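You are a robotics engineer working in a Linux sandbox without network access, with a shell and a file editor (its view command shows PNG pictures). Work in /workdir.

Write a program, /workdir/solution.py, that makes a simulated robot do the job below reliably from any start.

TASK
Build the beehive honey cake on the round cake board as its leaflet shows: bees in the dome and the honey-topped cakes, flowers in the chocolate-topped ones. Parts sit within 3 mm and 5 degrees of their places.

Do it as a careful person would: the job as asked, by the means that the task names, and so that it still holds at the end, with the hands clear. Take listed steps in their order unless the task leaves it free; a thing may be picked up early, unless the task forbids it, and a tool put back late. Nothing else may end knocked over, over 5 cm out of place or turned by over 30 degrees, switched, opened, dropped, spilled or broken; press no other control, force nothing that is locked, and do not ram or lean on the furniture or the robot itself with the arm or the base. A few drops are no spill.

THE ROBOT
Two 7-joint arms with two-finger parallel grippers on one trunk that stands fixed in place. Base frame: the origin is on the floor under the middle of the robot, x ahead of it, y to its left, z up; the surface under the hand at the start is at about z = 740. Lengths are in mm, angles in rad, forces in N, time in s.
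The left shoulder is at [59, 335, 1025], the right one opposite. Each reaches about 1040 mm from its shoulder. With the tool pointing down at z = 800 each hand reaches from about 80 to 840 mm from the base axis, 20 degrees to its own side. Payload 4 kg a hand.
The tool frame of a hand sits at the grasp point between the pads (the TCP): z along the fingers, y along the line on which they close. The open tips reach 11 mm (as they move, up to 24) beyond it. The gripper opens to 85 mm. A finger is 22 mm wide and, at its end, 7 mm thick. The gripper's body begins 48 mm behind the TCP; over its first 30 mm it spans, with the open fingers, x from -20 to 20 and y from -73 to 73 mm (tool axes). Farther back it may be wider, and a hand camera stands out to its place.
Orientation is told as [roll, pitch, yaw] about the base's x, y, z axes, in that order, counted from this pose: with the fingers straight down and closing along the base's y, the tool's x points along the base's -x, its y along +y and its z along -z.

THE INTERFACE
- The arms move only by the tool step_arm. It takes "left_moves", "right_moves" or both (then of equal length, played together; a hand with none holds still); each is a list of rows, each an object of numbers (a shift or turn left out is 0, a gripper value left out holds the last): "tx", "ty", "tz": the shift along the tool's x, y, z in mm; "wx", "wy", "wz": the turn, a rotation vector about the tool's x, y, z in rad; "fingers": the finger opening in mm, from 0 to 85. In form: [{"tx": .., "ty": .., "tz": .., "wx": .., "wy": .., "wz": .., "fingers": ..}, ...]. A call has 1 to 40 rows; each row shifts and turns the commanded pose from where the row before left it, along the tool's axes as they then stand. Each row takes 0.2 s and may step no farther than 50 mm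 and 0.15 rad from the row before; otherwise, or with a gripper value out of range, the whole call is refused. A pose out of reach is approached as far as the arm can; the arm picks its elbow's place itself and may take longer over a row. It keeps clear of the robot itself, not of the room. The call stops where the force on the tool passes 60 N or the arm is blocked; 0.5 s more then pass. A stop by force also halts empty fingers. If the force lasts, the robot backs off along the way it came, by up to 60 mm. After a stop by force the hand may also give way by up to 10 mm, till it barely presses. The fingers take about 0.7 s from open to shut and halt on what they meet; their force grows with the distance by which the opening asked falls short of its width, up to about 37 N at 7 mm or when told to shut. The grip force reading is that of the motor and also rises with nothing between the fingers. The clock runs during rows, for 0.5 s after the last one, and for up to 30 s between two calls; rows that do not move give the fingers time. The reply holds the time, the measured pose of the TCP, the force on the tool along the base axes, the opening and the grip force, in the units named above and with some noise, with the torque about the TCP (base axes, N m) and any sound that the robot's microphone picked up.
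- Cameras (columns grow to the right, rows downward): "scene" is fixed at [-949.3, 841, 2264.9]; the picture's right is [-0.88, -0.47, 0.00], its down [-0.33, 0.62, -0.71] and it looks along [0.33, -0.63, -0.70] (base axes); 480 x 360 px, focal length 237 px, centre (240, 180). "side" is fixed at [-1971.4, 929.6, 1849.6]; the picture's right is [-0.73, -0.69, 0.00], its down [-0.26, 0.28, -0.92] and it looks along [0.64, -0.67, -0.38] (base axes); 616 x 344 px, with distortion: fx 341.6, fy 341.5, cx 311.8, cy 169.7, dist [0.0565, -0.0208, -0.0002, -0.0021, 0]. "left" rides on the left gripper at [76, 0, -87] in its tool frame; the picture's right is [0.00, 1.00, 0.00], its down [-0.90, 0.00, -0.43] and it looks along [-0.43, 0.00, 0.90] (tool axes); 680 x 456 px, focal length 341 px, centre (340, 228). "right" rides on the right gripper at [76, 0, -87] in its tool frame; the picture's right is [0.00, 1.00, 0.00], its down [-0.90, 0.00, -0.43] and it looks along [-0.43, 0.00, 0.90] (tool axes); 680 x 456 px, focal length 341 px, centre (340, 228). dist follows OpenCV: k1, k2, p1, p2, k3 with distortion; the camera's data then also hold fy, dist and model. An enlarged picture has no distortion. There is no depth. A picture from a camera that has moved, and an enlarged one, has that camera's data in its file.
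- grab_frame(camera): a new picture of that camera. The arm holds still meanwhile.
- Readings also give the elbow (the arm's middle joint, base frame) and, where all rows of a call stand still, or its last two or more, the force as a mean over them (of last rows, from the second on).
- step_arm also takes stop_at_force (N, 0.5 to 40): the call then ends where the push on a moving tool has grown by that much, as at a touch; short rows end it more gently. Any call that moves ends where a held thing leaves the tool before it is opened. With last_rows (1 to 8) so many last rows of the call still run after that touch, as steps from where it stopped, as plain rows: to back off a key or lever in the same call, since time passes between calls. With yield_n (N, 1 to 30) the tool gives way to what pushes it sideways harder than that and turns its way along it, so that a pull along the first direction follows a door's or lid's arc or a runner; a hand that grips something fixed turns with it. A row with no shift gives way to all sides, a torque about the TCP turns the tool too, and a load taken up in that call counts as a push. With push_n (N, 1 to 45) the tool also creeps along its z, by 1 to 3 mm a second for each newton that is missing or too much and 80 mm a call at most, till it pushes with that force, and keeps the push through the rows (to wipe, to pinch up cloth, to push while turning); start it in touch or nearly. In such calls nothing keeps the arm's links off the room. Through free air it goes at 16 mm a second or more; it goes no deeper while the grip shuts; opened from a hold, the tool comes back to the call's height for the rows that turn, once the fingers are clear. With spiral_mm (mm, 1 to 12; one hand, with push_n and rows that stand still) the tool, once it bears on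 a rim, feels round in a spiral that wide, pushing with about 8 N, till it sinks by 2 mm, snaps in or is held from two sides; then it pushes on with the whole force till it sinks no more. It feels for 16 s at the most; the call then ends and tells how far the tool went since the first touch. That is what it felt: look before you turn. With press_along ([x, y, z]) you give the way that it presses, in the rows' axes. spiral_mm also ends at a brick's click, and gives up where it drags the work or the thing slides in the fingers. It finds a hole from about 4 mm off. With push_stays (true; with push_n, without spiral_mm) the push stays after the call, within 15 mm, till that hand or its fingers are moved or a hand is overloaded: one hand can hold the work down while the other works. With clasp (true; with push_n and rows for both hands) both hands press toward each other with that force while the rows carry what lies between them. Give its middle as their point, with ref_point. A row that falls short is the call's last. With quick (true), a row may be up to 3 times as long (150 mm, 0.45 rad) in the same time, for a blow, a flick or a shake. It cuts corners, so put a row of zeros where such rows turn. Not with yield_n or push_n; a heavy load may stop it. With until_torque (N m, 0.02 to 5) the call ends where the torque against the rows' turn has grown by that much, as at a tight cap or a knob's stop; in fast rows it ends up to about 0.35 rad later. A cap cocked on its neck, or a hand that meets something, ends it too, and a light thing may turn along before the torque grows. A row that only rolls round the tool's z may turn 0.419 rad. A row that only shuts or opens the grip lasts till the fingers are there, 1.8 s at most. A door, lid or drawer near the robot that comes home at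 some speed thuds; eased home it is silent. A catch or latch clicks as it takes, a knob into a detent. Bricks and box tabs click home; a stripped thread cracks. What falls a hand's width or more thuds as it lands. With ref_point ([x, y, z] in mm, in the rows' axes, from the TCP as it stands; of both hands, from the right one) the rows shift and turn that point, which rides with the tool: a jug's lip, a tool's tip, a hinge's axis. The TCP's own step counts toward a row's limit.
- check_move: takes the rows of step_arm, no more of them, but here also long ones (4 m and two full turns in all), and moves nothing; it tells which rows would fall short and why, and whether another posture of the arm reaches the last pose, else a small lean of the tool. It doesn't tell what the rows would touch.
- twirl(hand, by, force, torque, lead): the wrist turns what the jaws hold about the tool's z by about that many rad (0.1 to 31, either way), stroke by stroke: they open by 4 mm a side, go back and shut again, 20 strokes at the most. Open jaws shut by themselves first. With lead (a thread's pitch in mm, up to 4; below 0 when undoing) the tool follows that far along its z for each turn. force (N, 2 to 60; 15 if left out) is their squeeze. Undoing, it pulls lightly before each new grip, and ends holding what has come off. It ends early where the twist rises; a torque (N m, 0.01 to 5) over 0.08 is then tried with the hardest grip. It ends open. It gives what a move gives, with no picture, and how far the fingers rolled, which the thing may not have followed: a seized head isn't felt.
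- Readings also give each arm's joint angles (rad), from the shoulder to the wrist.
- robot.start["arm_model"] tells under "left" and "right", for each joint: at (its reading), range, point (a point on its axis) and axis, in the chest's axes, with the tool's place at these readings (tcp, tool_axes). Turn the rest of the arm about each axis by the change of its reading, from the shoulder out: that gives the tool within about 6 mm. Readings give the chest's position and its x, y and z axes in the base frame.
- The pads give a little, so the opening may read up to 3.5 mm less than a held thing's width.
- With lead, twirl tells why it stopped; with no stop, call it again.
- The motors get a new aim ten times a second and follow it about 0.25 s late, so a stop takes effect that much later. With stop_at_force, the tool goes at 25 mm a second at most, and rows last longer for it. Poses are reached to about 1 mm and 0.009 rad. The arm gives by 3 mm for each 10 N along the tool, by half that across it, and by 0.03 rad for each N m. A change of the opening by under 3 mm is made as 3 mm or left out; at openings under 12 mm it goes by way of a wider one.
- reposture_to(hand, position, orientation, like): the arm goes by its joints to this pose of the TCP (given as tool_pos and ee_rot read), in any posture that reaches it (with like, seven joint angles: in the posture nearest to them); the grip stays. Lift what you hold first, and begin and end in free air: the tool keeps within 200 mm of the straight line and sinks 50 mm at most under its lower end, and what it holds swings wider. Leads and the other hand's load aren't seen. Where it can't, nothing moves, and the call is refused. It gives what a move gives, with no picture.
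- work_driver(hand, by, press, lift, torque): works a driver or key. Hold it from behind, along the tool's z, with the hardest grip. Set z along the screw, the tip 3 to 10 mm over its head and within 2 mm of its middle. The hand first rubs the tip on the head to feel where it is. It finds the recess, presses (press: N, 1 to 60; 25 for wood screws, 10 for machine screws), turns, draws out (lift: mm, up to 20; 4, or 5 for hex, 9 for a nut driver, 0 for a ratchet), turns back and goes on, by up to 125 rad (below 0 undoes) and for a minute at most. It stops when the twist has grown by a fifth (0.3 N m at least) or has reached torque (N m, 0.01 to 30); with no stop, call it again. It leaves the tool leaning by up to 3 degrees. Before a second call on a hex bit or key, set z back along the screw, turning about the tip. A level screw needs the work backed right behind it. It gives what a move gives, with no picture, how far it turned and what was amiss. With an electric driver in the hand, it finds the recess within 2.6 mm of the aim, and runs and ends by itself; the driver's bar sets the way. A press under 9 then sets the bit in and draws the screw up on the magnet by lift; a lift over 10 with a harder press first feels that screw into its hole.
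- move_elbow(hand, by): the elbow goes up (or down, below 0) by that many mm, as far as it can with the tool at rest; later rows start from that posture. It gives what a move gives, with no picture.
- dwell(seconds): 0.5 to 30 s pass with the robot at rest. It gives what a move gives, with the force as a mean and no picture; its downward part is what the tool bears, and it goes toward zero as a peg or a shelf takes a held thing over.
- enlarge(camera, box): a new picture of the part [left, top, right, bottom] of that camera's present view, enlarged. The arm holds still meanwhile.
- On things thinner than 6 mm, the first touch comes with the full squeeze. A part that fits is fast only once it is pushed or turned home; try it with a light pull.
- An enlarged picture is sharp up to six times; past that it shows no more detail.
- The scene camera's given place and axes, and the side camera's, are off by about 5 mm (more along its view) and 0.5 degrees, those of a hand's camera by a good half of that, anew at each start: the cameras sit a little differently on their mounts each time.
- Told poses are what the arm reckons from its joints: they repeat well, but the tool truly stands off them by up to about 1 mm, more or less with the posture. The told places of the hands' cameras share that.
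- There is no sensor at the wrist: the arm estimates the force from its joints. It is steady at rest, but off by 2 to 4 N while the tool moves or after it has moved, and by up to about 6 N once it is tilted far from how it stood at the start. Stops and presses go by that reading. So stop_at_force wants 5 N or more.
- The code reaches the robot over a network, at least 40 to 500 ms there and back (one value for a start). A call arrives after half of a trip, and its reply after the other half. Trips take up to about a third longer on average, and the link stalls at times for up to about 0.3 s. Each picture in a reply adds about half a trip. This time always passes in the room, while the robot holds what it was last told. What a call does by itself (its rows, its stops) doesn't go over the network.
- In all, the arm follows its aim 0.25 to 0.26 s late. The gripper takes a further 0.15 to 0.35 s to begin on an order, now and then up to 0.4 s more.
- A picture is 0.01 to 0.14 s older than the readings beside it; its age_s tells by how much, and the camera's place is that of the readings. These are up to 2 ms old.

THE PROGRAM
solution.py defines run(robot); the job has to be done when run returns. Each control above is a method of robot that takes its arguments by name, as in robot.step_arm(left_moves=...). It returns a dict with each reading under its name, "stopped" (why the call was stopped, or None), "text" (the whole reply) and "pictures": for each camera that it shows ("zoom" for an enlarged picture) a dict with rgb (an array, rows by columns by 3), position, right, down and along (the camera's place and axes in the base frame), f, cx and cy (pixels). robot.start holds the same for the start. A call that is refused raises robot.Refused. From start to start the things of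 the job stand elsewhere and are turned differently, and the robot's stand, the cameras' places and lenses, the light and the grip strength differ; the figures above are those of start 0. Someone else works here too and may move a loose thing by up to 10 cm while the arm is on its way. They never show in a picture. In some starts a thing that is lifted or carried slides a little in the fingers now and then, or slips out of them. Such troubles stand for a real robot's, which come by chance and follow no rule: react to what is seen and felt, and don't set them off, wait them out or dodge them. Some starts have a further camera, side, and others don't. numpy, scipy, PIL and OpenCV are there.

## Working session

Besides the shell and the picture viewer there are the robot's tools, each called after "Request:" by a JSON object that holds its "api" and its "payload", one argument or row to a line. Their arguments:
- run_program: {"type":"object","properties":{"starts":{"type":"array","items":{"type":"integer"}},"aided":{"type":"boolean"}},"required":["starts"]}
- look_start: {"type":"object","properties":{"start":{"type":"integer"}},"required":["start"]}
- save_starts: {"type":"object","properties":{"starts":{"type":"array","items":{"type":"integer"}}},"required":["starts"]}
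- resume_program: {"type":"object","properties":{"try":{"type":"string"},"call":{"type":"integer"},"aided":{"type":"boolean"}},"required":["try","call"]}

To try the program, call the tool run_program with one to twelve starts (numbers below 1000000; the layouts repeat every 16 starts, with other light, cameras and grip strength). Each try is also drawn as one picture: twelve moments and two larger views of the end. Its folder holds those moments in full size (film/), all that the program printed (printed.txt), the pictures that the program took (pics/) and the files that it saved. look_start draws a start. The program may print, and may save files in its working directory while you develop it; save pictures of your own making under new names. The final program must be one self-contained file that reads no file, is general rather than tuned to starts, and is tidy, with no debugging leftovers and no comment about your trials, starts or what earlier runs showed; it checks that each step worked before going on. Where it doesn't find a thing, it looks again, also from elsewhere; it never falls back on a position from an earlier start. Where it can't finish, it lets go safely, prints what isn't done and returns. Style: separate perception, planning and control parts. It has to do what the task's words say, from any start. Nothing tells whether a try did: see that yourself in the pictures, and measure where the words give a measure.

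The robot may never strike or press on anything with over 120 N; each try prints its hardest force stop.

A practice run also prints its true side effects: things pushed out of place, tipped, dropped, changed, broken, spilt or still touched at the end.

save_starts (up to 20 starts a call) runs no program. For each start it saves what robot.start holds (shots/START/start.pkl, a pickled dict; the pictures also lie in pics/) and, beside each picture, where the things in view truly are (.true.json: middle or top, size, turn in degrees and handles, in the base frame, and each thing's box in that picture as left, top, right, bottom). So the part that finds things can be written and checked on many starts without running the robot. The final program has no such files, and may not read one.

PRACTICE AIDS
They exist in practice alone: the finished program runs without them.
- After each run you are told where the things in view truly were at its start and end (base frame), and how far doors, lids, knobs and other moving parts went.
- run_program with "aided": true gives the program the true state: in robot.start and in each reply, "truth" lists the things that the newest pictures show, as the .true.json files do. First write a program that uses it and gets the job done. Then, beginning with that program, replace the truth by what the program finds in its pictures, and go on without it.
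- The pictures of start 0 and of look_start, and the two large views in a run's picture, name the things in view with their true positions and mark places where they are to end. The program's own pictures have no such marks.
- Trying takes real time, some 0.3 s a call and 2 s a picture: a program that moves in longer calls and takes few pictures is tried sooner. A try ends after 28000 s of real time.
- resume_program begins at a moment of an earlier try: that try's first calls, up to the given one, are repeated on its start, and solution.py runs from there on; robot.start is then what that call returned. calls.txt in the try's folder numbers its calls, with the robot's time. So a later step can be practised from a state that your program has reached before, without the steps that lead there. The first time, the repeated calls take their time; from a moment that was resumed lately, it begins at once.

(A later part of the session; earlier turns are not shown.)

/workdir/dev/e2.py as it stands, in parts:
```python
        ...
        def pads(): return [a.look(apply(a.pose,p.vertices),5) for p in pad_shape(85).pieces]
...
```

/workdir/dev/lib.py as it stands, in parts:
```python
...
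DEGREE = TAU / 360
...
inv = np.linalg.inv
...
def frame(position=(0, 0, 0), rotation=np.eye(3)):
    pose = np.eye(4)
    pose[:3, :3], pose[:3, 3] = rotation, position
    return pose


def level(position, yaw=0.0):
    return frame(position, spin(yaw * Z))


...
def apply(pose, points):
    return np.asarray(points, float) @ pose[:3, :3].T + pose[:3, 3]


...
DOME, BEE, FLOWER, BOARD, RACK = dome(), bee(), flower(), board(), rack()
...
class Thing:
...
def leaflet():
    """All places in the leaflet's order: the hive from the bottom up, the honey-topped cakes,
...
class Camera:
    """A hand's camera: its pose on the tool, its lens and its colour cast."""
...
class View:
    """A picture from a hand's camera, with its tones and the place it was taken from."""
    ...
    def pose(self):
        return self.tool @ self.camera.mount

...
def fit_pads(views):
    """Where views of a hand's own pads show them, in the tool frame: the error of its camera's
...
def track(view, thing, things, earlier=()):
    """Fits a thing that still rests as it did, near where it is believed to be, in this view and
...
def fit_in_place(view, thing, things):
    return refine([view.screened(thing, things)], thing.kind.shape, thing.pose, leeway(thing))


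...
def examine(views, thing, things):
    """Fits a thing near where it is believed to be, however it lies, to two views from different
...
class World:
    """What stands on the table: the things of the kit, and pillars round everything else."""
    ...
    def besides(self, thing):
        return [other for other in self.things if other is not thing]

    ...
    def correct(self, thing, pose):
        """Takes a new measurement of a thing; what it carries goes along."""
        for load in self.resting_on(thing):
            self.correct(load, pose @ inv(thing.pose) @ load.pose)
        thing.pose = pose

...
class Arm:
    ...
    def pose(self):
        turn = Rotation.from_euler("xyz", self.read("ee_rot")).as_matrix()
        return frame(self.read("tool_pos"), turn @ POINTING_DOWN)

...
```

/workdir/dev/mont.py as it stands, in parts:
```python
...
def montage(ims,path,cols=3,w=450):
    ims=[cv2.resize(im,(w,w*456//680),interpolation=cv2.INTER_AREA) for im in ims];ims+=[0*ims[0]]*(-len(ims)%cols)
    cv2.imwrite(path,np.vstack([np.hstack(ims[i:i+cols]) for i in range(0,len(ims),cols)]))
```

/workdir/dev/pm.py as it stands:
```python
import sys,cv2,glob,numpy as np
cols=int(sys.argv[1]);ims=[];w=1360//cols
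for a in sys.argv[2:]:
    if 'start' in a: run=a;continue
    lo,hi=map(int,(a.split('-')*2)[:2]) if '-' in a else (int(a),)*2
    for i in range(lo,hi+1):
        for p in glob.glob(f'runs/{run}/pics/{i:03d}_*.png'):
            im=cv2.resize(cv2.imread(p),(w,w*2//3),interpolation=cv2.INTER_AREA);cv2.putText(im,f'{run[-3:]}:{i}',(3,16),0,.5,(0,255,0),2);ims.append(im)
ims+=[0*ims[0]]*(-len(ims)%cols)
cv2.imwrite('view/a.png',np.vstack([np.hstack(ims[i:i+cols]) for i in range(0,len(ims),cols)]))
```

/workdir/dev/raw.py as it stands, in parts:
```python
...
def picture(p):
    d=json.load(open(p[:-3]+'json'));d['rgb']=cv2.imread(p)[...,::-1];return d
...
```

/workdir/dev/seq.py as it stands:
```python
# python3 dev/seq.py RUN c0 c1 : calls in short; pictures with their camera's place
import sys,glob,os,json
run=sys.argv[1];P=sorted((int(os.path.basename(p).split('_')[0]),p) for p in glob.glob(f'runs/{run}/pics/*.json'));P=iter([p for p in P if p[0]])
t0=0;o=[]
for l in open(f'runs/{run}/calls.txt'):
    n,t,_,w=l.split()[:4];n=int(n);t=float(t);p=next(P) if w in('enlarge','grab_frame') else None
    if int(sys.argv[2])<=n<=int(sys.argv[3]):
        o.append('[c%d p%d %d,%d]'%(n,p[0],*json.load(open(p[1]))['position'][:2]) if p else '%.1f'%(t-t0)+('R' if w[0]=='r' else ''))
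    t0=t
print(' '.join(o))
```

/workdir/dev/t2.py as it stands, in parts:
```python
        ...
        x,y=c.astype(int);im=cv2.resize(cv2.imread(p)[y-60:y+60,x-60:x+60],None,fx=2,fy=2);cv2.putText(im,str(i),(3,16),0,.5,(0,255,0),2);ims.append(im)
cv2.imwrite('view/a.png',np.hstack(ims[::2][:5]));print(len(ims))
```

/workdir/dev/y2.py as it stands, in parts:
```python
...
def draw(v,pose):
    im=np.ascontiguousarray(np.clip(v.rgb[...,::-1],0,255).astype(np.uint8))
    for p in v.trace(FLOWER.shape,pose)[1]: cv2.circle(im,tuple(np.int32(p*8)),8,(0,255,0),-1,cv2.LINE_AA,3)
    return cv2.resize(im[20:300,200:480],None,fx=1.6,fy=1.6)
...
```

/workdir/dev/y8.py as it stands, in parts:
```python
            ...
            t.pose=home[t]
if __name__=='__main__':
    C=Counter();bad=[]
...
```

```bash
cd /workdir && cat src/20_vision.py
```

```text
# ======================================================================================
# Perception
# ======================================================================================

PICTURE_SIZE = np.array([680, 456])
TONE_STEPS = np.array([14.0, 22.0, 0.045, 0.09, 14.0])   # the least step that counts as an edge

Fit = namedtuple("Fit", "pose quality seen")
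Matches = namedtuple("Matches", "points normals pixels weights seen")


def table_colour(rgb):
    """The colour of the grey table, which fills most of a wide picture."""
    colours = np.log(rgb[:rgb.shape[0] * 6 // 10:3, ::3].reshape(-1, 3) + 4.0)
    warmth = colours[:, 0] - colours[:, 2]
    grey = colours[abs(warmth - np.percentile(warmth, 20)) < 0.06]
    return np.exp(np.median(grey - grey[:, 1:2], axis=0) + np.median(grey[:, 1]))


def sample(image, pixels):
    pixels = np.float32(pixels)
    return cv2.remap(image, pixels[..., 0], pixels[..., 1], cv2.INTER_LINEAR,
                     borderMode=cv2.BORDER_REPLICATE)


class Camera:
    """A hand's camera: its pose on the tool, its lens and its colour cast."""

    def __init__(self, picture, tool):
        axes = Rotation.from_matrix(np.c_[picture["right"], picture["down"], picture["along"]])
        self.mount = inv(tool) @ frame(picture["position"], axes.as_matrix())
        self.focal, self.centre = picture["f"], np.array([picture["cx"], picture["cy"]])
        grey = table_colour(picture["rgb"])
        self.cast = grey / grey[1]

    def box_around(self, tool, points, margin):
        """The part of the picture to enlarge so as to show these points and a margin (mm)."""
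        local = apply(inv(tool @ self.mount), points)
        scale = self.focal / np.maximum(local[:, 2:], 1)
        low = np.clip(((local[:, :2] - margin) * scale + self.centre).min(0), 0, PICTURE_SIZE)
        high = np.clip(((local[:, :2] + margin) * scale + self.centre).max(0), 0, PICTURE_SIZE)
        half = PICTURE_SIZE / 2 * np.clip(((high - low) / PICTURE_SIZE).max(), 0.18, 1)
        middle = np.clip((low + high) / 2, half, PICTURE_SIZE - half)
        return [int(round(value)) for value in (*(middle - half), *(middle + half))]


class View:
    """A picture from a hand's camera, with its tones and the place it was taken from."""

    def __init__(self, picture, camera, tool, gap):
        self.camera, self.tool, self.gap, self.screens = camera, tool, gap, []
        self.focal, self.centre = picture["f"], np.array([picture["cx"], picture["cy"]]) - 0.5
        self.lens = np.array([[self.focal, 0, self.centre[0]], [0, self.focal, self.centre[1]], Z])
        rgb = np.ascontiguousarray(picture["rgb"])
        if picture.get("dist") is not None:
            lens = self.lens.copy()
            lens[1, 1] = picture["fy"]
            rgb = cv2.undistort(rgb, lens, np.array(picture["dist"], float), None, self.lens)
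        self.size = np.array(rgb.shape[1::-1])
        self.rgb = cv2.GaussianBlur(np.float32((rgb + 4.0) / camera.cast), (0, 0), 0.7)
        red, green, blue = cv2.split(self.rgb)
        redness, yellowness = np.log(red / green), np.log(green / blue)
        self.tones = cv2.merge([green, red - blue, np.clip(redness - yellowness, -0.25, 0.3),
                                np.clip(redness + yellowness, -0.1, 0.35)])
        self.clear = self._clear_of_gripper()
        plain = (abs(redness) + abs(yellowness) < 0.1) & (self.clear > 0)
        self.grey = np.median(green[plain][::7] if plain.any() else green)

    @property
    def pose(self):
        return self.tool @ self.camera.mount

    @property
    def eye(self):
        return self.pose[:3, 3]

    def _clear_of_gripper(self):
        mask = np.ones(self.size[::-1], np.uint8)
        for hull in finger_hulls(self.gap):
            self.blank(mask, apply(self.tool, hull))
        return cv2.erode(mask, np.ones((7, 7), np.uint8))

    def blank(self, mask, points):
        cv2.fillConvexPoly(mask, cv2.convexHull(np.int32(self.project(points).round())), 0)

    def changed(self, **fields):
        view = copy.copy(self)
        vars(view).update(fields)
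        return view

    def monochrome(self):
        """This view with its brightness alone, in 8 bits."""
        brightness = np.clip(110 * self.tones[..., [BRIGHT]] / self.grey, 0, 255)
        return self.changed(rgb=None, tones=np.uint8(brightness))

    def screened(self, subject, things):
        """This view, knowing that the other things may hide parts of the subject."""
        sight = unit(subject.position - self.eye)
        return self.changed(screens=[
            thing for thing in things if thing is not subject
            and norm(np.cross(thing.position - self.eye, sight))
            < thing.kind.shape.reach + subject.kind.shape.reach])

    def project(self, points):
        local = apply(inv(self.pose), points)
        return local[..., :2] / np.maximum(local[..., 2:], 1) * self.focal + self.centre

    def rays(self, pixels):
        flat = (np.asarray(pixels, float) - self.centre) / self.focal
        return unit(np.concatenate([flat, np.ones_like(flat[..., :1])], -1) @ self.pose[:3, :3].T)

    def at_height(self, points, z):
        """The points moved along their lines of sight to a height."""
        rays = points - self.eye
        return self.eye + rays * (z - self.eye[2]) / rays[..., 2:]

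    def pixel_size(self, points):
        return np.maximum((points - self.eye) @ self.pose[:3, 2], 1) / self.focal

    def shows(self, points):
        """Which points lie in the picture, and behind neither the gripper nor a screen."""
        pixels = self.project(points)
        inside = ((pixels > 3) & (pixels < self.size - 4)).all(-1)
        columns, rows = np.clip(pixels, 0, self.size - 1).astype(int).T
        between = abs(apply(inv(self.tool), points)[:, 1]) < self.gap / 2 - 1
        near = norm(points - self.tool[:3, 3], axis=1) < 55
        shown = inside & ((self.clear[rows, columns] > 0) | between & near)
        for thing in self.screens:
            shown &= ~thing.hides(points, self.eye)
        return shown

    def trace(self, shape, pose):
        """A shape's outline here: points, pixels, normals along which the tone falls, tones,
        and the share of the outline that is in view."""
        points, tangents, falling, tones = shape.outline(pose, self.eye)
        pixels, ahead, beside = self.project(
            np.stack([points, points + 0.1 * tangents, points + 0.1 * falling]))
        normals = unit(ahead - pixels) @ np.array([[0, -1], [1, 0]])
        normals *= np.where(((beside - pixels) * normals).sum(1) < 0, -1, 1)[:, None]
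        seen = self.shows(points)
        return points[seen], pixels[seen], normals[seen], tones[seen], np.r_[seen, 0].mean()


def match_edges(view, shape, pose, radius):
    """For each point of the outline, the edge in the picture within the radius (mm)."""
    points, pixels, normals, tones, seen = view.trace(shape, pose)
    if len(points) < 8:
        return None
    reach = max(radius / view.pixel_size(points).mean(), 1.5)
    step = max(0.5, reach / 12)
    span = max(2, round(1.2 / step))
    offsets = np.arange(-round(reach / step) - span, round(reach / step) + span + 1) * step
    lines = pixels[:, None] + offsets[:, None] * normals[:, None]
    sideways = (normals @ np.array([[0, -1], [1, 0]]))[:, None]
    toned, coloured = (sum(sample(image, lines + k * sideways) for k in (-1.3, 0, 1.3)) / 3
                       for image in (view.tones, view.rgb))
    falls = np.dstack([toned[:, :-2 * span] - toned[:, 2 * span:],
                       norm(coloured[:, :-2 * span] - coloured[:, 2 * span:], axis=2) / 1.5])
    rows = np.arange(len(points))
    strength = falls[rows, :, tones] / TONE_STEPS[tones][:, None]
    before, middle, after = strength[:, :-2], strength[:, 1:-1], strength[:, 2:]
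    offsets = offsets[span + 1:-span - 1]
    peaks = np.where((middle >= before) & (middle > after), np.maximum(middle, 0), 0)
    best = np.argmax(np.sqrt(peaks) * np.exp(-0.7 * (offsets / reach) ** 2), axis=1)
    before, middle, after = before[rows, best], middle[rows, best], after[rows, best]
    nudge = np.clip((after - before) / np.maximum(4 * middle - 2 * (before + after), 1e-6), -1, 1)
    found = pixels + (offsets[best] + nudge * step)[:, None] * normals
    return Matches(points, normals, found, np.clip(2 * peaks[rows, best] - 0.5, 0, 1), seen)


def misfit(view, points, matches):
    """How far (mm) each point lies from its matched edge."""
    apart = ((view.project(points) - matches.pixels) * matches.normals).sum(1)
    return apart * view.pixel_size(points)


def slack(shifts, turns, axes=np.eye(3), lever=np.zeros(3)):
    """The stiffness of a guess that may be off by so much along and about the axes, at the point
    that the lever leads to from its origin."""
    motion = np.kron(np.eye(2), axes.T)
    motion[:3, 3:] = axes.T @ np.cross(np.eye(3), lever).T
    return motion.T / np.square([*shifts, *turns]) @ motion


def refine(views, shape, pose, stiffness, radii=(2.5, 1.5, 1.0, 0.7, 0.7)):
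    """Fits a pose to the edges in the views, tied to the guess with that stiffness."""
    guess, quality, seen = pose, 0.0, 0.0
    for radius in radii:
        found = [(view, match_edges(view, shape, pose, radius)) for view in views]
        found = [(view, matches, apply(inv(pose), matches.points))
                 for view, matches in found if matches]
        if not found:
            return Fit(pose, 0.0, 0.0)
        for _ in range(3):
            drift = np.r_[pose[:3, 3] - guess[:3, 3], spin_vector(pose @ inv(guess))]
            system, load, shares = stiffness, stiffness @ drift, []
            for view, matches, local in found:
                points = apply(pose, local)
                errors, grain = misfit(view, points, matches), view.pixel_size(points)
                slant = ((view.project(points) - view.centre) * matches.normals).sum(1)
                pull = np.c_[matches.normals, -slant / view.focal] @ view.pose[:3, :3].T
                rates, noise = np.c_[pull, np.cross(points - pose[:3, 3], pull)], 0.12 + 0.3 * grain
                trust = matches.weights / (1 + (errors / np.maximum(noise, radius / 4)) ** 2)
                weighted = rates.T * trust * 40 / len(points) / noise ** 2
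                system, load = system + weighted @ rates, load + weighted @ errors
                shares.append(np.mean(matches.weights * (abs(errors) < 0.3 + 0.7 * grain)))
            change = -np.linalg.solve(system, load)
            pose = frame(pose[:3, 3] + change[:3], spin(change[3:]) @ pose[:3, :3])
        quality, seen = np.mean(shares), max(matches.seen for _, matches, _ in found)
    return Fit(pose, quality, seen)


def sweep(view, shape, poses, radius):
    """Slides each pose's outline over the picture, up to the radius (mm) each way.
    Gives (score, pose, pixel shift) for each, the best first."""
    grain = float(view.pixel_size(poses[0][:3, 3]))
    shrink = min(1.0, grain / max(0.6, radius / 14))
    small = cv2.resize(view.tones / np.float32(TONE_STEPS[:ANY]), None, fx=shrink, fy=shrink,
                       interpolation=cv2.INTER_AREA)
    small = cv2.GaussianBlur(small, (0, 0), 0.8)
    slopes = np.stack(np.gradient(small, axis=(1, 0)), -1)
    slopes /= norm(slopes, axis=-1, keepdims=True) + 0.25
    steps = np.arange(-int(radius / grain * shrink), int(radius / grain * shrink) + 1)
    shifts = np.array(list(itertools.product(steps, steps)))
    results = []
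    for pose in poses:
        _, pixels, normals, tones, seen = view.trace(shape, pose)
        if len(pixels) < 8:
            continue
        cells = np.int32((pixels + 0.5) * shrink) + shifts[:, None]
        cells = np.clip(cells, 0, np.array(small.shape[1::-1]) - 1)
        first, second = (-(slopes[cells[..., 1], cells[..., 0], np.where(tones == ANY, tone, tones)]
                           * normals).sum(-1) for tone in (BRIGHT, ORANGE))
        agreement = np.where(tones == ANY, np.maximum(abs(first), abs(second)), first)
        scores = agreement.mean(1) * min(1, 0.6 + seen)
        results.append((scores.max(), pose, shifts[scores.argmax()] / shrink))
    return sorted(results, key=lambda result: -result[0])


def locate(view, shape, poses, radius, stiffness, keep=2, plane=Z):
    """The best fit of a shape near one of the poses, which may be off by the radius within
    the plane that has the given normal."""
    fits = [Fit(poses[0], 0.0, 0.0)]
    for _, pose, shift in sweep(view, shape, poses, radius)[:keep]:
        ray = view.rays(view.project(pose[:3, 3]) + shift)
        origin = view.eye + ray * ((pose[:3, 3] - view.eye) @ plane) / (ray @ plane)
        fits.append(refine([view], shape, frame(origin, pose[:3, :3]), stiffness))
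    return max(fits, key=lambda fit: fit.quality)


def fit_pads(views):
    """Where views of a hand's own pads show them, in the tool frame: the error of its camera's
    pose on the tool."""
    views = [view.changed(tool=np.eye(4), clear=np.ones_like(view.clear)) for view in views]
    pads, steps = pad_shape(views[0].gap), np.arange(-9, 10, 3)
    rough = sorted((refine(views, pads, frame(shift), slack((5,) * 3, (0.003,) * 3), (2, 1.2))
                    for shift in corners(steps, steps, steps)), key=lambda fit: -fit.quality)
    return max((refine(views, pads, guess.pose, slack((5,) * 3, (0.03,) * 3), (1.2, 0.8, 0.5, 0.4))
                for guess in rough[:6]), key=lambda fit: fit.quality)
```

```bash
cd /workdir && export OMP_NUM_THREADS=1 && ls runs/079_start638/pics | grep png | sort -n | head -24 | tr '\n' ' '; ls runs/079_start638/pics | grep "^6[789]\|^70" | grep png | tr '\n' ' '; python3 dev/seq.py 079_start638 1 30; cat dev/v.py; sed -n 1,40p src/25_detect.py; sed -n 30,72p src/40_control.py
```

```text
000_left.png 000_right.png 000_scene.png 000_side.png 001_right.png 002_left.png 003_zoom.png 004_zoom.png 007_zoom.png 008_zoom.png 009_zoom.png 011_zoom.png 014_zoom.png 015_zoom.png 019_right.png 021_right.png 024_right.png 026_right.png 028_right.png 031_right.png 033_right.png 035_right.png 038_right.png 040_right.png 671_left.png 672_zoom.png 674_left.png 675_zoom.png 677_left.png 678_zoom.png 680_left.png 681_zoom.png 684_left.png 685_zoom.png 687_left.png 688_zoom.png 690_left.png 691_zoom.png 692_zoom.png 694_zoom.png 696_zoom.png 698_zoom.png 700_zoom.png 702_zoom.png 704_zoom.png [c1 p1 455,-116] [c2 p2 388,282] [c3 p3 455,-117] [c4 p4 455,-117] 7.8R [c6 p7 404,-590] [c7 p8 404,-590] [c8 p9 387,282] [c9 p11 387,282] 8.5R [c11 p14 403,588]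 [c12 p15 403,588] 7.0 2.0 [c15 p19 517,-401] 1.3 [c17 p21 517,-361] 2.8 [c19 p24 517,-81] 1.2 [c21 p26 517,-41] 2.4 [c23 p28 643,-81] 1.2 [c25 p31 643,-41] 3.2 [c27 p33 643,-400] 1.2 [c29 p35 643,-361] 2.0
import pickle,json,time,glob,sys,os
from dev.lib import *
import dev.lib as lib
from dev.mont import montage
np.set_printoptions(precision=2,suppress=True,linewidth=170)
def ld(n,run):
    d=pickle.load(open(f'/workdir/runs/{run}/{n if isinstance(n,str) else "p%03d"%n}.pkl','rb'))
    if 'png' in d['pic']: d['pic']['rgb']=cv2.imdecode(d['pic']['png'],1)
    return d
def toolpose(r,h): return frame(r[h+'_tool_pos'],Rotation.from_euler('xyz',r[h+'_ee_rot']).as_matrix()@np.diag([-1.,1,-1]))
class Run:
    def __init__(s,run):
        s.run=run;s.n=len(glob.glob(f'/workdir/runs/{run}/p[0-9]*.pkl'));s.cam={}
        for i in(0,1):
            d=ld(i,run);s.cam[d['side']]=Camera(d['pic'],toolpose(d['r'],d['side']))
        f=f'/workdir/runs/{run}/mounts.pkl'
        if os.path.exists(f):
            s.told={h:c.mount for h,c in s.cam.items()}
            for h,m in pickle.load(open(f,'rb')).items(): s.cam[h].mount=m
    def __getitem__(s,i):
        d=ld(i,s.run);h=d['side'];v=View(d['pic'],s.cam[h],toolpose(d['r'],h),d['r'][h+'_finger_gap']);v.side=h;v.i=i
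        t=d['truth'] or [];v.truth=t['things'] if isinstance(t,dict) else t;return v
def draw(view,items,gamma=.8):
    im=np.ascontiguousarray((255*np.clip(view.rgb[...,::-1]/255,0,1)**gamma).astype(np.uint8))
    cs,_=cv2.findContours(view.clear.astype(np.uint8),cv2.RETR_LIST,cv2.CHAIN_APPROX_NONE);cv2.drawContours(im,cs,-1,(120,60,60),1)
    for it in items:
        shape,pose=it[:2]
        _,px,n,t,_=view.trace(shape,pose)
        for p,k in zip(px,t): cv2.circle(im,(int(p[0]*8),int(p[1]*8)),12 if view.focal>400 else 5,[(255,0,0),(255,0,255),(0,200,0),(0,255,255),(0,0,255)][k],-1,cv2.LINE_AA,3)
        if len(it)>2 and len(px): cv2.putText(im,it[2],tuple(np.clip(px.min(0).astype(int),12,600).tolist()),0,.5,(0,255,0),1,cv2.LINE_AA)
    if hasattr(view,'i'): cv2.putText(im,str(view.i),(5,445),0,1,(0,255,0),2)
    return im
def fs(f): return '%s yaw %.1f tilt %.1f q %.2f seen %.2f'%(f.pose[:3,3],np.degrees(yaw_of(f.pose)),np.degrees(tilt_of(f.pose)),f.quality,f.seen)
M0=frame((76,0,-87),np.array([[0,1,0],[-.9021,0,-.4315],[-.4315,0,.9021]]).T)
def oldview(n,run,h='right',gap=85.,_c={}):
    if not _c: _c.update(Run('008_start0').cam)
    d=ld(n,run);p=d['pic'];T=frame(p['position'],Rotation.from_matrix(np.c_[p['right'],p['down'],p['along']]).as_matrix())@inv(M0)
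    return View(p,_c[h],shifted(T,[0,1.8,.7] if h=='right' else [0,1.3,1]),d.get('gap',gap))
POSSIBLE, LIKELY, SURE, EXACT = 0.33, 0.48, 0.7, 0.85    # grades of a fit's quality
SLIVER = 0.15                # share of an outline that is too little to tell a thing's turn by
CELL = 12.0                  # grain of the map of what else stands on the table


def resting(kind):
    """The stiffness of a guess at a thing that rests on a known surface."""
    tilt = 0.06 if kind.tip else 0.003
    return slack((5, 5, 0.5), (tilt, tilt, 0.3 if kind.shows_yaw else 1e-3))


def unbound(kind, pose):
    """The stiffness of a guess at a thing that may lean on anything."""
    return slack((8, 8, 8), (0.3, 0.3, 0.3 if kind.shows_yaw else 1e-3), pose[:3, :3])


def settled(kind, pose, z):
    """A measured pose made to rest at that height, and level if a cake's, where it nearly does."""
    if not -3.5 < pose[2, 3] - z < 2 or not kind.tip and tilt_of(pose) > 2 * DEGREE:
        return pose
    return frame((*pose[:2, 3], z), pose[:3, :3] if kind.tip else spin(yaw_of(pose) * Z))


def at_hand(pose):
    """Whether a pose is over the part of the table that the arms reach."""
    return flat_distance(pose[:3, 3], (400, 0)) < 760


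def overlap(first, second):
    """Whether two things would take up the same room."""
    return any(one.kind.shape.distance(one.pose, other.hull.mean(0)) < 2
               for one, other in ((first, second), (second, first)))


def overhead(view, tone, z, grain):
    """One tone of the view laid out on a level grid: its origin, the tone and what is seen."""
    size = int(2.6 * (view.eye[2] - z) / grain)
    origin = np.array([*(view.eye[:2] - size * grain / 2), z])
    to_picture = view.lens @ view.pose[:3, :3].T @ np.c_[grain * X, grain * Y, origin - view.eye]
    blur = max(0.3, 0.6 * grain * view.focal / (view.eye[2] - z))
        chest = frame(readings["chest position"], np.array(readings["chest axes"]).T)
        self.linkage = Linkage(readings["arm_model"][side], chest)
        self.home = self.linkage.forward(self.linkage.home)[0]
        self.aim = self.pose
        self.camera = Camera(robot.grab_frame(camera=side)["pictures"][side], self.pose)

    def read(self, name):
        return np.array(self.readings[f"{self.side}_{name}"], float)

    @property
    def pose(self):
        turn = Rotation.from_euler("xyz", self.read("ee_rot")).as_matrix()
        return frame(self.read("tool_pos"), turn @ POINTING_DOWN)

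    @property
    def joints(self):
        return self.read("joint angles")

    @property
    def gap(self):
        return float(self.read("finger_gap"))

    @property
    def pinching(self):
        return self.read("grip_force") > LEAST_GRIP

    @property
    def at_home(self):
        return norm(self.aim[:3, 3] - self.home[:3, 3]) < 20

    def call(self, control, **arguments):
        try:
            reply = getattr(self.robot, control)(**arguments)
        except self.robot.Refused as refusal:
            self.aim = self.pose
            raise Mishap(f"a move was refused: {refusal}") from refusal
        self.readings.update(reply)
        if reply["stopped"] or "commanded pose is now" in reply["text"]:
            self.aim = self.pose
            raise Mishap((reply["stopped"] or "the arm fell short").split(";")[0])

    def follow(self, poses, **options):
        """Moves through the poses, one a row, and lets the arm come to rest. Rows are relative,
```

```bash
cd /workdir && export OMP_NUM_THREADS=1 && cat > dev/y11.py <<'EOF'
from dev.v import *
from dev.raw import picture,pics,MOUNT
def tool_of(d): return frame(d['position'],Rotation.from_matrix(np.c_[d['right'],d['down'],d['along']]).as_matrix())@inv(MOUNT)
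class Raw:
    def __init__(s,run,pads):
        s.run=run;s.cam={}
        for side,i in (('right',1),('left',2)):
            w=s.pic(i);s.cam[side]=Camera(w,tool_of(w))
        for side,ids in pads.items():
            f=fit_pads([s(i,side,85) for i in ids]);s.cam[side].mount=inv(f.pose)@s.cam[side].mount;print(side,f.quality,f.pose[:3,3])
    def pic(s,i): return picture(glob.glob(f'runs/{s.run}/pics/{i:03d}_*.png')[0])
    def __call__(s,i,side,gap):
        d=s.pic(i);v=View(d,s.cam[side],tool_of(d),gap);v.i=i;return v
def built(x,y,yaw):
    W=World();b=Thing(BOARD,level((x,y,766),yaw*DEGREE));W.things=[b];P=leaflet()
    for p in P:
        p.part=Thing(p.kind,level(apply(b.pose,p.point),yaw*DEGREE),p.below.part if p.below else b,True);W.things.append(p.part)
    return W,b,P
if __name__=='__main__':
    R=Raw('079_start638',dict(left=(9,11,14,15)));W,b,P=built(655,150,-90);ims=[]
    v=R(690,'left',30);f=track(v,b,W.things);print('board',fs(f));W.correct(b,f.pose)
    v=R(691,'left',30);it=[]
    for p in P[:7]:
        f0=fit_in_place(v,p.part,W.things);f=track(v,p.part,W.things);print(p.kind.name,fs(f0),'|',f and fs(f))
        if f: W.correct(p.part,f.pose);it.append((p.kind.shape,f.pose))
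    ims.append(draw(v,it))
    for pair in ((694,696),(698,700)):
        V=[R(i,'left',30) for i in pair]
        for p in P[:6]:
            f=examine(V,replace(p.part),W.besides(p.part));print(pair,p.kind.name,f and fs(f))
    montage(ims,'view/a.png',cols=1,w=1000)
EOF
python3 -m dev.y11
```

```text
left 0.7325454739587647 [-0.11 -2.15  3.4 ]
board [656.05 149.06 766.  ] yaw -89.9 tilt 0.0 q 0.45 seen 0.68
doorway layer [655.87 148.78 761.69] yaw -89.9 tilt 0.0 q 1.00 seen 0.50 | [655.87 148.78 760.  ] yaw -89.9 tilt 0.0 q 1.00 seen 0.50
widest plain layer [655.94 148.82 776.98] yaw -89.9 tilt 0.0 q 1.00 seen 0.50 | [655.94 148.82 776.  ] yaw -89.9 tilt 0.0 q 1.00 seen 0.50
wide layer [655.85 148.39 790.61] yaw -89.9 tilt 0.0 q 1.00 seen 0.50 | [655.85 148.39 792.  ] yaw -89.9 tilt 0.0 q 1.00 seen 0.50
medium layer [655.54 148.46 806.72] yaw -89.9 tilt 0.0 q 1.00 seen 0.50 | [655.54 148.46 808.  ] yaw -89.9 tilt 0.0 q 1.00 seen 0.50
narrow layer [656.09 149.1  822.71] yaw -89.9 tilt 0.0 q 1.00 seen 0.50 | [656.09 149.1  824.  ] yaw -89.9 tilt 0.0 q 1.00 seen 0.50
solid layer [655.78 149.13 838.74] yaw -89.9 tilt 0.0 q 1.00 seen 0.98 | [655.78 149.13 840.  ] yaw -89.9 tilt 0.0 q 1.00 seen 0.98
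dome [656.23 148.94 855.16] yaw -89.9 tilt 0.0 q 1.00 seen 0.65 | [656.23 148.94 856.  ] yaw -89.9 tilt 0.0 q 1.00 seen 0.65
(694, 696) doorway layer [656.02 148.56 760.  ] yaw -89.9 tilt 0.0 q 0.84 seen 0.27
(694, 696) widest plain layer [655.44 149.23 776.  ] yaw -89.9 tilt 0.0 q 0.75 seen 0.31
(694, 696) wide layer [655.64 148.4  792.  ] yaw -89.9 tilt 0.0 q 0.73 seen 0.40
(694, 696) medium layer [655.76 148.68 806.55] yaw -89.9 tilt 1.5 q 0.94 seen 0.50
(694, 696) narrow layer [656.12 149.55 824.  ] yaw -89.9 tilt 0.0 q 0.91 seen 0.50
(694, 696) solid layer [655.81 149.58 840.  ] yaw -89.9 tilt 0.0 q 0.89 seen 0.98
(698, 700) doorway layer [654.89 150.74 760.  ] yaw -89.9 tilt 0.0 q 0.70 seen 0.28
(698, 700) widest plain layer [655.41 150.39 776.  ] yaw -89.9 tilt 0.0 q 0.64 seen 0.50
(698, 700) wide layer [655.5  149.37 792.  ] yaw -89.9 tilt 0.0 q 0.69 seen 0.50
(698, 700) medium layer [655.73 149.15 806.57] yaw -0.6 tilt 1.4 q 0.72 seen 0.50
(698, 700) narrow layer [655.59 150.25 824.  ] yaw -89.9 tilt 0.0 q 0.70 seen 0.50
(698, 700) solid layer [655.26 148.96 840.  ] yaw -89.9 tilt 0.0 q 0.72 seen 0.98
```

```bash
cd /workdir && for i in 694 696 698 700 702; do cat runs/079_start638/pics/${i}_zoom.json; echo; done; python3 dev/seq.py 079_start638 60 215 | fold -w 220; python3 dev/seq.py 079_start638 700 1305 | fold -w 220
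```

```text
{"position": [646.9, 184.2, 1019.7], "right": [0.3554, -0.915, 0.1912], "down": [-0.9255, -0.3158, 0.209], "along": [-0.1309, -0.2512, -0.9591], "f": 679.6, "cx": 370.9, "cy": 374.4, "age_s": 0.02}
{"position": [457.6, 111.6, 1020.5], "right": [-0.8826, 0.3642, -0.2974], "down": [0.2152, 0.8753, 0.4331], "along": [0.4181, 0.3182, -0.8509], "f": 913.7, "cx": 655.9, "cy": 313.7, "age_s": 0.028}
{"position": [648.4, 114.8, 1030.0], "right": [-1.0, -0.005, 0.0028], "down": [-0.0033, 0.9041, 0.4273], "along": [-0.0047, 0.4273, -0.9041], "f": 697.0, "cx": 375.7, "cy": 451.6, "age_s": 0.022}
{"position": [514.4, 217.8, 1029.1], "right": [0.9591, 0.0206, 0.2821], "down": [-0.1261, -0.8614, 0.4919], "along": [0.2532, -0.5075, -0.8236], "f": 840.9, "cx": 101.0, "cy": 463.3, "age_s": 0.024}
{"position": [731.8, 152.9, 1041.0], "right": [0.0378, -0.9993, 0.0029], "down": [-0.9017, -0.0329, 0.4311], "along": [-0.4308, -0.0189, -0.9023], "f": 1540.9, "cx": 353.5, "cy": 216.7, "age_s": 0.052}
2.6 [c61 p73 642,469] 1.2 [c63 p75 642,509] 2.0 [c65 p78 676,469] 1.2 [c67 p80 675,509] 3.0 [c69 p82 676,169] 1.3 [c71 p85 675,209] 1.9 [c73 p87 759,169] 1.2 [c75 p89 760,209] 2.6 [c77 p92 759,469] 1.2 [c79 p94 759,509] 
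18.7 [c81 p97 564,265] 5.9 [c83 p99 708,499] 3.3 1.4 [c86 p103 514,557] 1.9 [c88 p106 514,556] 2.0 1.6 2.0 [c92 p110 514,556] 5.5 [c94 p113 710,96] 1.9 [c96 p115 709,95] 2.1 1.8 2.0 [c100 p120 710,96] 3.0 [c102 p122 427,
147] 1.2 4.0 [c105 p126 798,361] 2.7 [c107 p128 721,433] 4.6 [c109 p130 665,326] 4.1 [c111 p133 725,364] 3.2 [c113 p135 672,453] 4.7 [c115 p137 615,347] 4.3 [c117 p140 740,420] 1.8 [c119 p142 740,421] 2.0 1.6 1.9 [c123 p
146 740,421] 2.5 [c125 p149 730,129] 1.9 [c127 p151 729,130] 1.9 1.1 2.0 [c131 p155 729,130] 1.4 3.2 [c134 p159 808,519] 1.9 [c136 p161 809,519] 2.1 1.6 1.9 [c140 p165 808,519] 3.3 [c142 p168 729,130] 1.9 [c144 p170 729,
130] 1.9 1.6 2.0 [c148 p174 729,130] 1.4 2.8 [c151 p178 485,308] 1.9 [c153 p180 486,309] 2.1 1.5 2.0 [c157 p184 486,309] 2.8 [c159 p186 728,129] 1.8 [c161 p189 729,130] 1.4 1.1 2.0 1.4 1.9 [c167 p195 728,129] 2.6 1.6 [c1
70 p198 781,-68] 1.6 [c172 p201 782,-68] 2.5 1.1 0.8 0.8 2.0 3.2 [c179 p208 682,165] 2.0 [c181 p210 684,165] 2.0 1.1 2.0 [c185 p215 684,165] 4.4 1.6R 5.2 1.6 [c190 p221 920,-193] 1.6 [c192 p223 920,-192] 2.4 1.4 0.9 0.7 
2.0 3.6 [c199 p230 658,159] 1.9 [c201 p233 658,160] 1.3 2.0 1.0 2.0 [c206 p238 658,162] 5.7 1.4 6.0 [c210 p243 456,-304] 1.6 1.2 [c213 p246 453,-305] 1.3 2.7
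[c700 p756 501,-26] 1.3 1.1 2.0 1.2 2.1 [c706 p762 501,-27] 3.8 1.2 [c709 p765 730,129] 1.6 [c711 p767 729,129] 2.5 2.2 0.8 0.7 1.0 0.7 1.6 0.8 0.7 1.6 0.8 0.7 1.8 0.8 0.7 1.8 0.7 0.8 1.8 0.8 0.7 1.6 2.0 1.9 [c736 p792 6
56,221] 3.0 [c738 p794 598,113] 3.2 [c740 p796 658,150] 6.0 [c742 p798 768,150] 6.6 [c744 p801 656,261] 4.1 [c746 p803 545,149] 5.9 [c748 p805 656,40] 4.5 1.6 [c751 p808 732,60] 1.7 [c753 p810 732,59] 1.3 2.6 1.3 1.6 1.6
 1.7 2.0 3.6 [c762 p819 661,-144] 1.7 [c764 p821 661,-142] 2.6 1.2 2.0 [c768 p825 661,-143] 4.2 [c770 p827 660,-89] 2.4 [c772 p829 602,-194] 12.0 1.2 [c775 p833 693,-5] 1.4 [c777 p835 694,-7] 3.0 1.2 0.8 0.7 2.0 3.0 [c78
4 p842 494,-255] 1.8 [c786 p844 494,-254] 1.2 1.8 1.1 2.0 [c791 p849 495,-255] 4.2 [c793 p851 656,219] 3.0 [c795 p853 596,115] 2.9 [c797 p855 656,149] 3.7 [c799 p857 767,150] 3.8 [c801 p859 665,220] 3.1 [c803 p861 606,11
4] 4.7 [c805 p863 656,260] 2.4 [c807 p865 544,149] 4.4 [c809 p867 656,40] 2.5 1.9 [c812 p870 729,129] 1.8 [c814 p872 727,130] 2.0 1.6 2.0 [c818 p877 727,129] 3.1 [c820 p879 538,289] 1.8 1.2 [c823 p882 538,289] 1.3 1.1 1.
2 1.3 1.8 [c829 p888 536,276] 2.2 4.2 1.2 1.9 2.7 [c835 p894 578,450] 4.6 [c837 p896 521,343] 3.6 [c839 p898 583,379] 1.9 [c841 p900 693,380] 2.3 [c843 p902 581,491] 4.7 [c845 p904 467,377] 3.3 [c847 p906 458,368] 5.2 [c
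849 p908 400,260] 4.0 1.2 [c852 p911 730,129] 1.6 [c854 p913 728,130] 2.0 1.6 2.0 [c858 p917 728,131] 1.3 [c860 p919 731,128] 2.0 [c862 p921 731,128] 1.4 1.2 1.1 2.0 1.7 1.9 [c869 p929 730,128] 1.4 3.6 [c872 p932 516,370
] 1.4 [c874 p934 515,371] 3.2 1.4 1.9 [c878 p938 516,370] 3.3 [c880 p940 728,128] 2.1 [c882 p942 728,129] 1.4 1.1 2.0 1.2 1.9 [c888 p948 728,128] 4.2 1.2 2.0 [c892 p952 487,-460] 1.2 [c894 p954 486,-421] 2.8 [c896 p956 4
87,-141] 1.3 [c898 p958 487,-101] 2.4 [c900 p960 613,-141] 1.2 [c902 p962 613,-100] 3.2 [c904 p964 614,-460] 1.2 [c906 p966 614,-420] 2.0 [c908 p968 646,-461] 1.2 [c910 p970 646,-420] 2.8 [c912 p972 645,-141] 1.2 [c914 p
974 645,-101] 1.8 [c916 p976 730,-141] 1.2 [c918 p978 731,-101] 3.2 [c920 p980 731,-460] 1.2 [c922 p982 731,-421] 3.5 1.3 2.0 [c926 p987 487,407] 1.2 [c928 p989 487,447] 3.0 [c930 p991 487,108] 1.2 [c932 p993 487,148] 2.
5 [c934 p995 614,106] 1.2 [c936 p997 613,146] 2.6 [c938 p999 613,407] 1.2 [c940 p1001 613,447] 2.0 [c942 p1003 645,409] 1.2 [c944 p1005 645,449] 3.0 [c946 p1007 645,108] 1.2 [c948 p1009 646,148] 1.8 [c950 p1011 730,107] 
1.2 [c952 p1013 730,147] 2.6 [c954 p1015 730,407] 1.2 [c956 p1017 730,447] 33.2 [c958 p1019 521,322] 5.2 [c960 p1021 463,213] 9.4 [c962 p1024 815,173] 3.1 [c964 p1026 757,67] 6.2 2.4 [c967 p1029 486,-341] 1.3 [c969 p1031
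 486,-301] 2.8 [c971 p1033 486,-21] 1.2 [c973 p1035 487,18] 2.4 [c975 p1037 613,-21] 1.2 [c977 p1039 613,18] 3.3 [c979 p1041 614,-340] 1.2 [c981 p1043 613,-300] 2.0 [c983 p1045 647,-340] 1.2 [c985 p1047 646,-300] 2.6 [c9
87 p1049 646,-21] 1.2 [c989 p1051 646,18] 1.8 [c991 p1053 730,-20] 1.3 [c993 p1055 730,19] 3.2 [c995 p1057 731,-341] 1.2 [c997 p1059 731,-301] 3.6 2.0 [c1000 p1062 487,527] 1.3 [c1002 p1064 487,567] 3.0 [c1004 p1066 487,
228] 1.2 [c1006 p1068 487,268] 2.4 [c1008 p1070 614,227] 1.2 [c1010 p1072 614,267] 2.6 [c1012 p1074 612,528] 1.2 [c1014 p1076 613,567] 2.1 [c1016 p1078 645,529] 1.2 [c1018 p1080 645,570] 3.0 [c1020 p1082 646,228] 1.2 [c1
022 p1084 647,268] 2.0 [c1024 p1086 731,228] 1.2 [c1026 p1088 731,268] 2.6 [c1028 p1090 730,528] 1.2 [c1030 p1092 730,568] 33.2 1.9 [c1033 p1096 517,-401] 1.2 [c1035 p1098 517,-361] 2.8 [c1037 p1100 516,-80] 1.2 [c1039 p
1102 516,-40] 2.4 [c1041 p1104 644,-80] 1.2 [c1043 p1106 644,-41] 3.3 [c1045 p1108 644,-400] 1.2 [c1047 p1110 643,-360] 2.0 [c1049 p1112 675,-401] 1.3 [c1051 p1114 676,-361] 2.8 [c1053 p1116 676,-80] 1.2 [c1055 p1118 675
,-41] 1.9 [c1057 p1120 760,-80] 1.2 [c1059 p1122 760,-40] 3.2 [c1061 p1124 761,-401] 1.2 [c1063 p1126 760,-361] 3.6 2.0 [c1066 p1129 517,468] 1.2 [c1068 p1131 517,509] 3.1 [c1070 p1133 518,168] 1.2 [c1072 p1135 517,208] 
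2.4 [c1074 p1137 645,167] 1.2 [c1076 p1139 644,207] 2.7 [c1078 p1141 642,468] 1.2 [c1080 p1143 643,507] 2.0 [c1082 p1145 675,469] 1.2 [c1084 p1147 674,509] 3.1 [c1086 p1149 677,168] 1.2 [c1088 p1151 677,208] 1.8 [c1090 p
1153 761,168] 1.2 [c1092 p1155 761,209] 2.6 [c1094 p1157 760,468] 1.2 [c1096 p1159 760,508] 32.9 [c1098 p1162 664,241] 3.1 [c1100 p1164 605,134] 5.1 2.0 [c1103 p1167 487,-461] 1.3 [c1105 p1169 487,-422] 2.8 [c1107 p1171 
486,-141] 1.2 [c1109 p1173 486,-101] 2.4 [c1111 p1175 613,-140] 1.2 [c1113 p1177 613,-100] 3.2 [c1115 p1179 613,-461] 1.2 [c1117 p1181 613,-421] 2.0 [c1119 p1183 646,-461] 1.2 [c1121 p1185 646,-420] 2.8 [c1123 p1187 645,
-140] 1.2 [c1125 p1189 646,-100] 1.8 [c1127 p1191 731,-141] 1.2 [c1129 p1193 731,-100] 3.3 [c1131 p1195 731,-460] 1.2 [c1133 p1197 731,-420] 3.4 2.0 [c1136 p1200 487,408] 1.2 [c1138 p1202 487,448] 3.1 [c1140 p1204 488,10
7] 1.2 [c1142 p1206 488,147] 2.4 [c1144 p1208 614,107] 1.3 [c1146 p1210 615,147] 2.6 [c1148 p1212 613,408] 1.2 [c1150 p1214 613,448] 2.0 [c1152 p1216 645,408] 1.3 [c1154 p1218 645,448] 3.0 [c1156 p1220 646,108] 1.2 [c115
8 p1222 646,147] 1.8 [c1160 p1224 731,108] 1.2 [c1162 p1226 731,148] 2.6 [c1164 p1228 730,408] 1.2 [c1166 p1230 731,448] 33.0 1.6R 2.4 [c1170 p1235 486,-341] 1.3 [c1172 p1237 487,-301] 2.8 [c1174 p1239 486,-21] 1.2 [c117
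6 p1241 486,18] 2.4 [c1178 p1243 613,-21] 1.2 [c1180 p1245 613,19] 3.2 [c1182 p1247 613,-340] 1.2 [c1184 p1249 613,-301] 2.0 [c1186 p1251 646,-340] 1.2 [c1188 p1253 645,-300] 3.0 [c1190 p1255 645,-21] 1.3 [c1192 p1257 64
6,19] 1.8 [c1194 p1259 730,-20] 1.2 [c1196 p1261 730,19] 3.2 [c1198 p1263 731,-340] 1.2 [c1200 p1265 731,-300] 3.6 1.8R 1.9 [c1204 p1269 486,529] 1.2 [c1206 p1271 487,569] 3.0 [c1208 p1273 486,229] 1.3 [c1210 p1275 487,2
70] 2.4 [c1212 p1277 613,230] 1.2 [c1214 p1279 612,269] 2.6 [c1216 p1281 612,529] 1.3 [c1218 p1283 613,570] 2.1 [c1220 p1285 645,529] 1.2 [c1222 p1287 645,569] 3.0 [c1224 p1289 646,229] 1.2 [c1226 p1291 646,269] 1.8 [c12
28 p1293 729,229] 1.3 [c1230 p1295 730,269] 2.7 [c1232 p1297 730,529] 1.2 [c1234 p1299 729,569] 33.0 2.0 [c1237 p1303 516,-401] 1.2 [c1239 p1305 517,-360] 2.7 [c1241 p1307 516,-81] 1.2 [c1243 p1309 517,-40] 2.4 [c1245 p1
311 643,-81] 1.2 [c1247 p1313 643,-42] 3.2 [c1249 p1315 643,-401] 1.2 [c1251 p1317 643,-361] 2.0 [c1253 p1319 676,-400] 1.2 [c1255 p1321 675,-360] 2.6 [c1257 p1323 676,-80] 1.3 [c1259 p1325 676,-40] 1.8 [c1261 p1327 760,
-80] 1.2 [c1263 p1329 761,-40] 3.3 [c1265 p1331 760,-401] 1.3 [c1267 p1333 760,-362] 3.6 2.0 [c1270 p1336 517,469] 1.2 [c1272 p1338 517,509] 3.1 [c1274 p1340 517,169] 1.2 [c1276 p1342 517,208] 2.4 [c1278 p1344 642,169] 1
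.2 [c1280 p1346 643,209] 2.6 [c1282 p1348 642,470] 1.3 [c1284 p1350 642,509] 2.0 [c1286 p1352 675,469] 1.2 [c1288 p1354 675,509] 3.0 [c1290 p1356 676,168] 1.2 [c1292 p1358 676,209] 1.9 [c1294 p1360 759,169] 1.2 [c1296 p1
362 759,209] 2.6 [c1298 p1364 759,469] 1.2 [c1300 p1366 759,509] 32.4 [c1302 p1368 664,241] 3.0 [c1304 p1370 605,134] 5.0
```

```bash
cd /workdir && python3 dev/pm.py 4 079_start638 140-238
```

```text
(no output)
```

View /workdir/view/a.png

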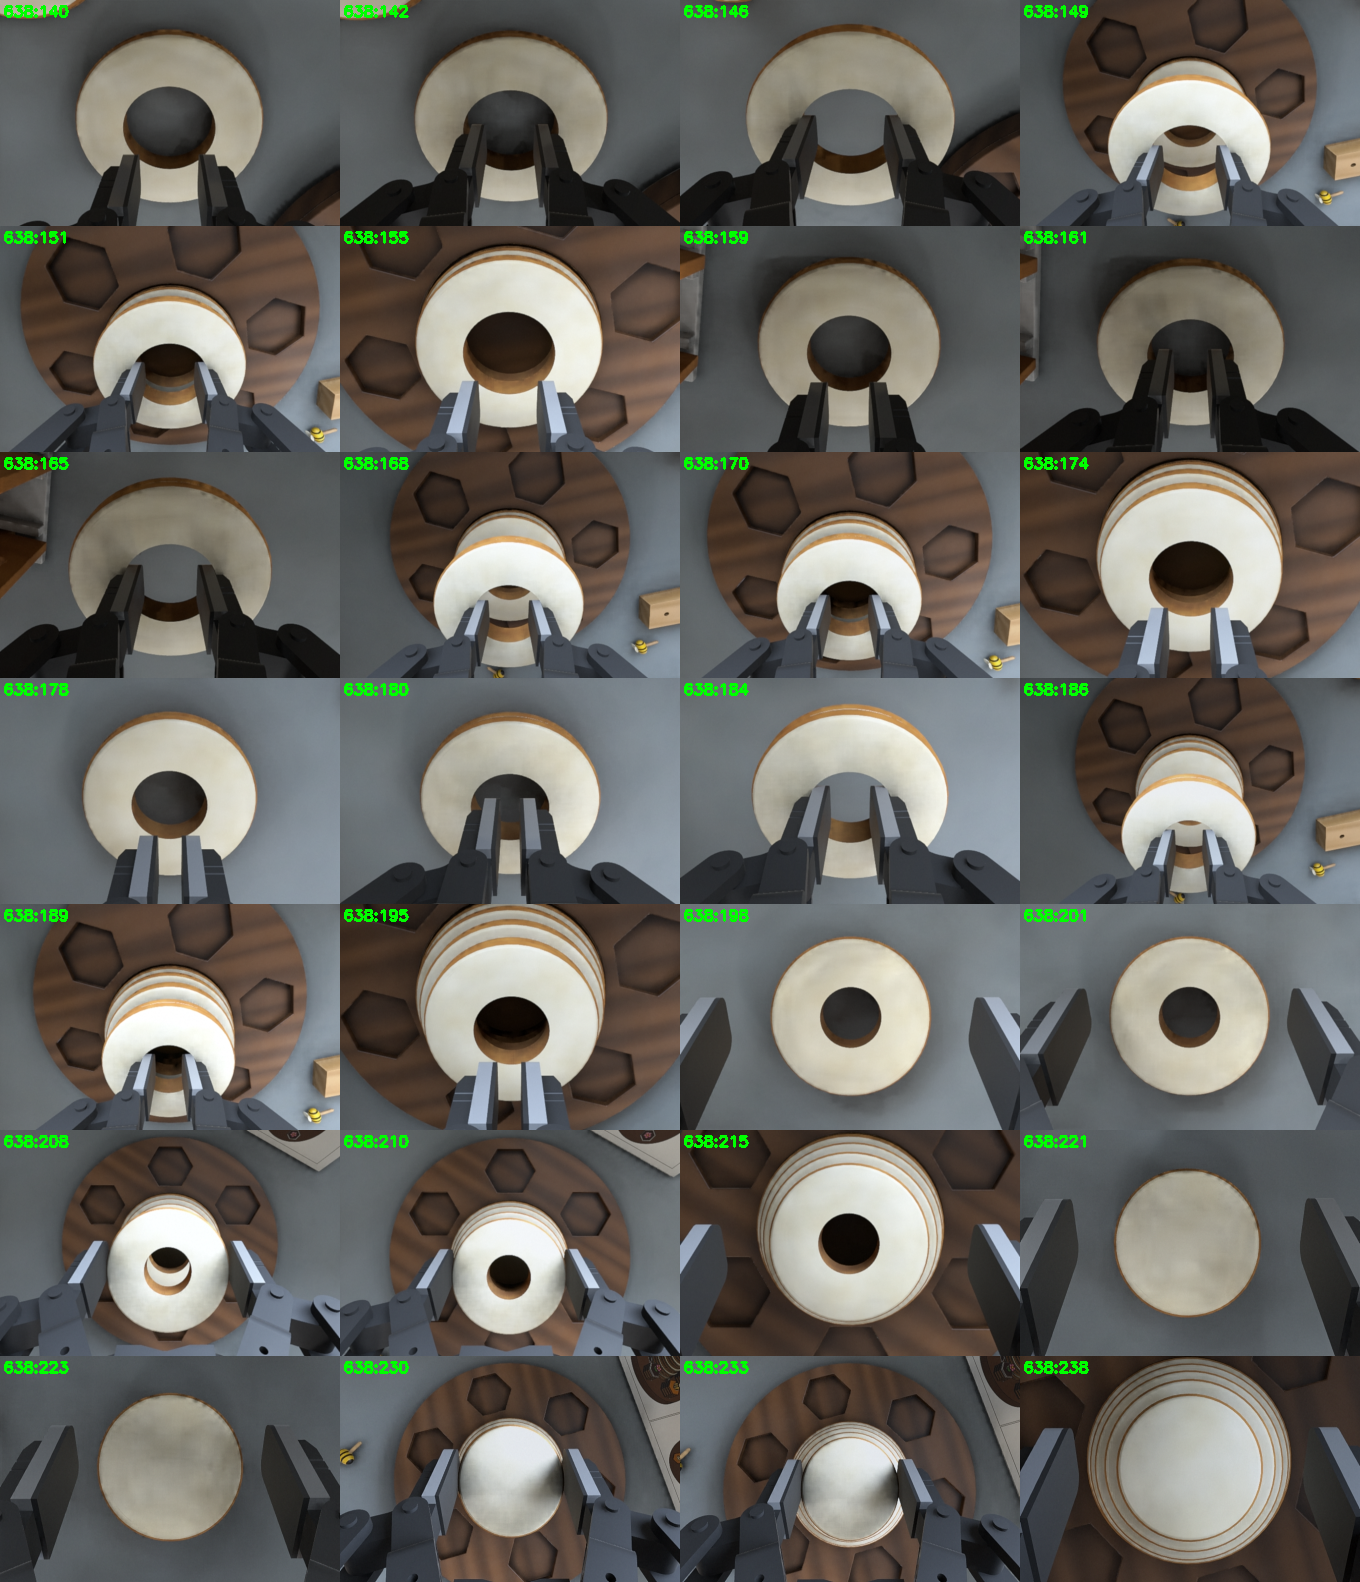

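```bash
cd /workdir && python3 dev/pm.py 5 079_start638 744-948
```

```text
(no output)
```

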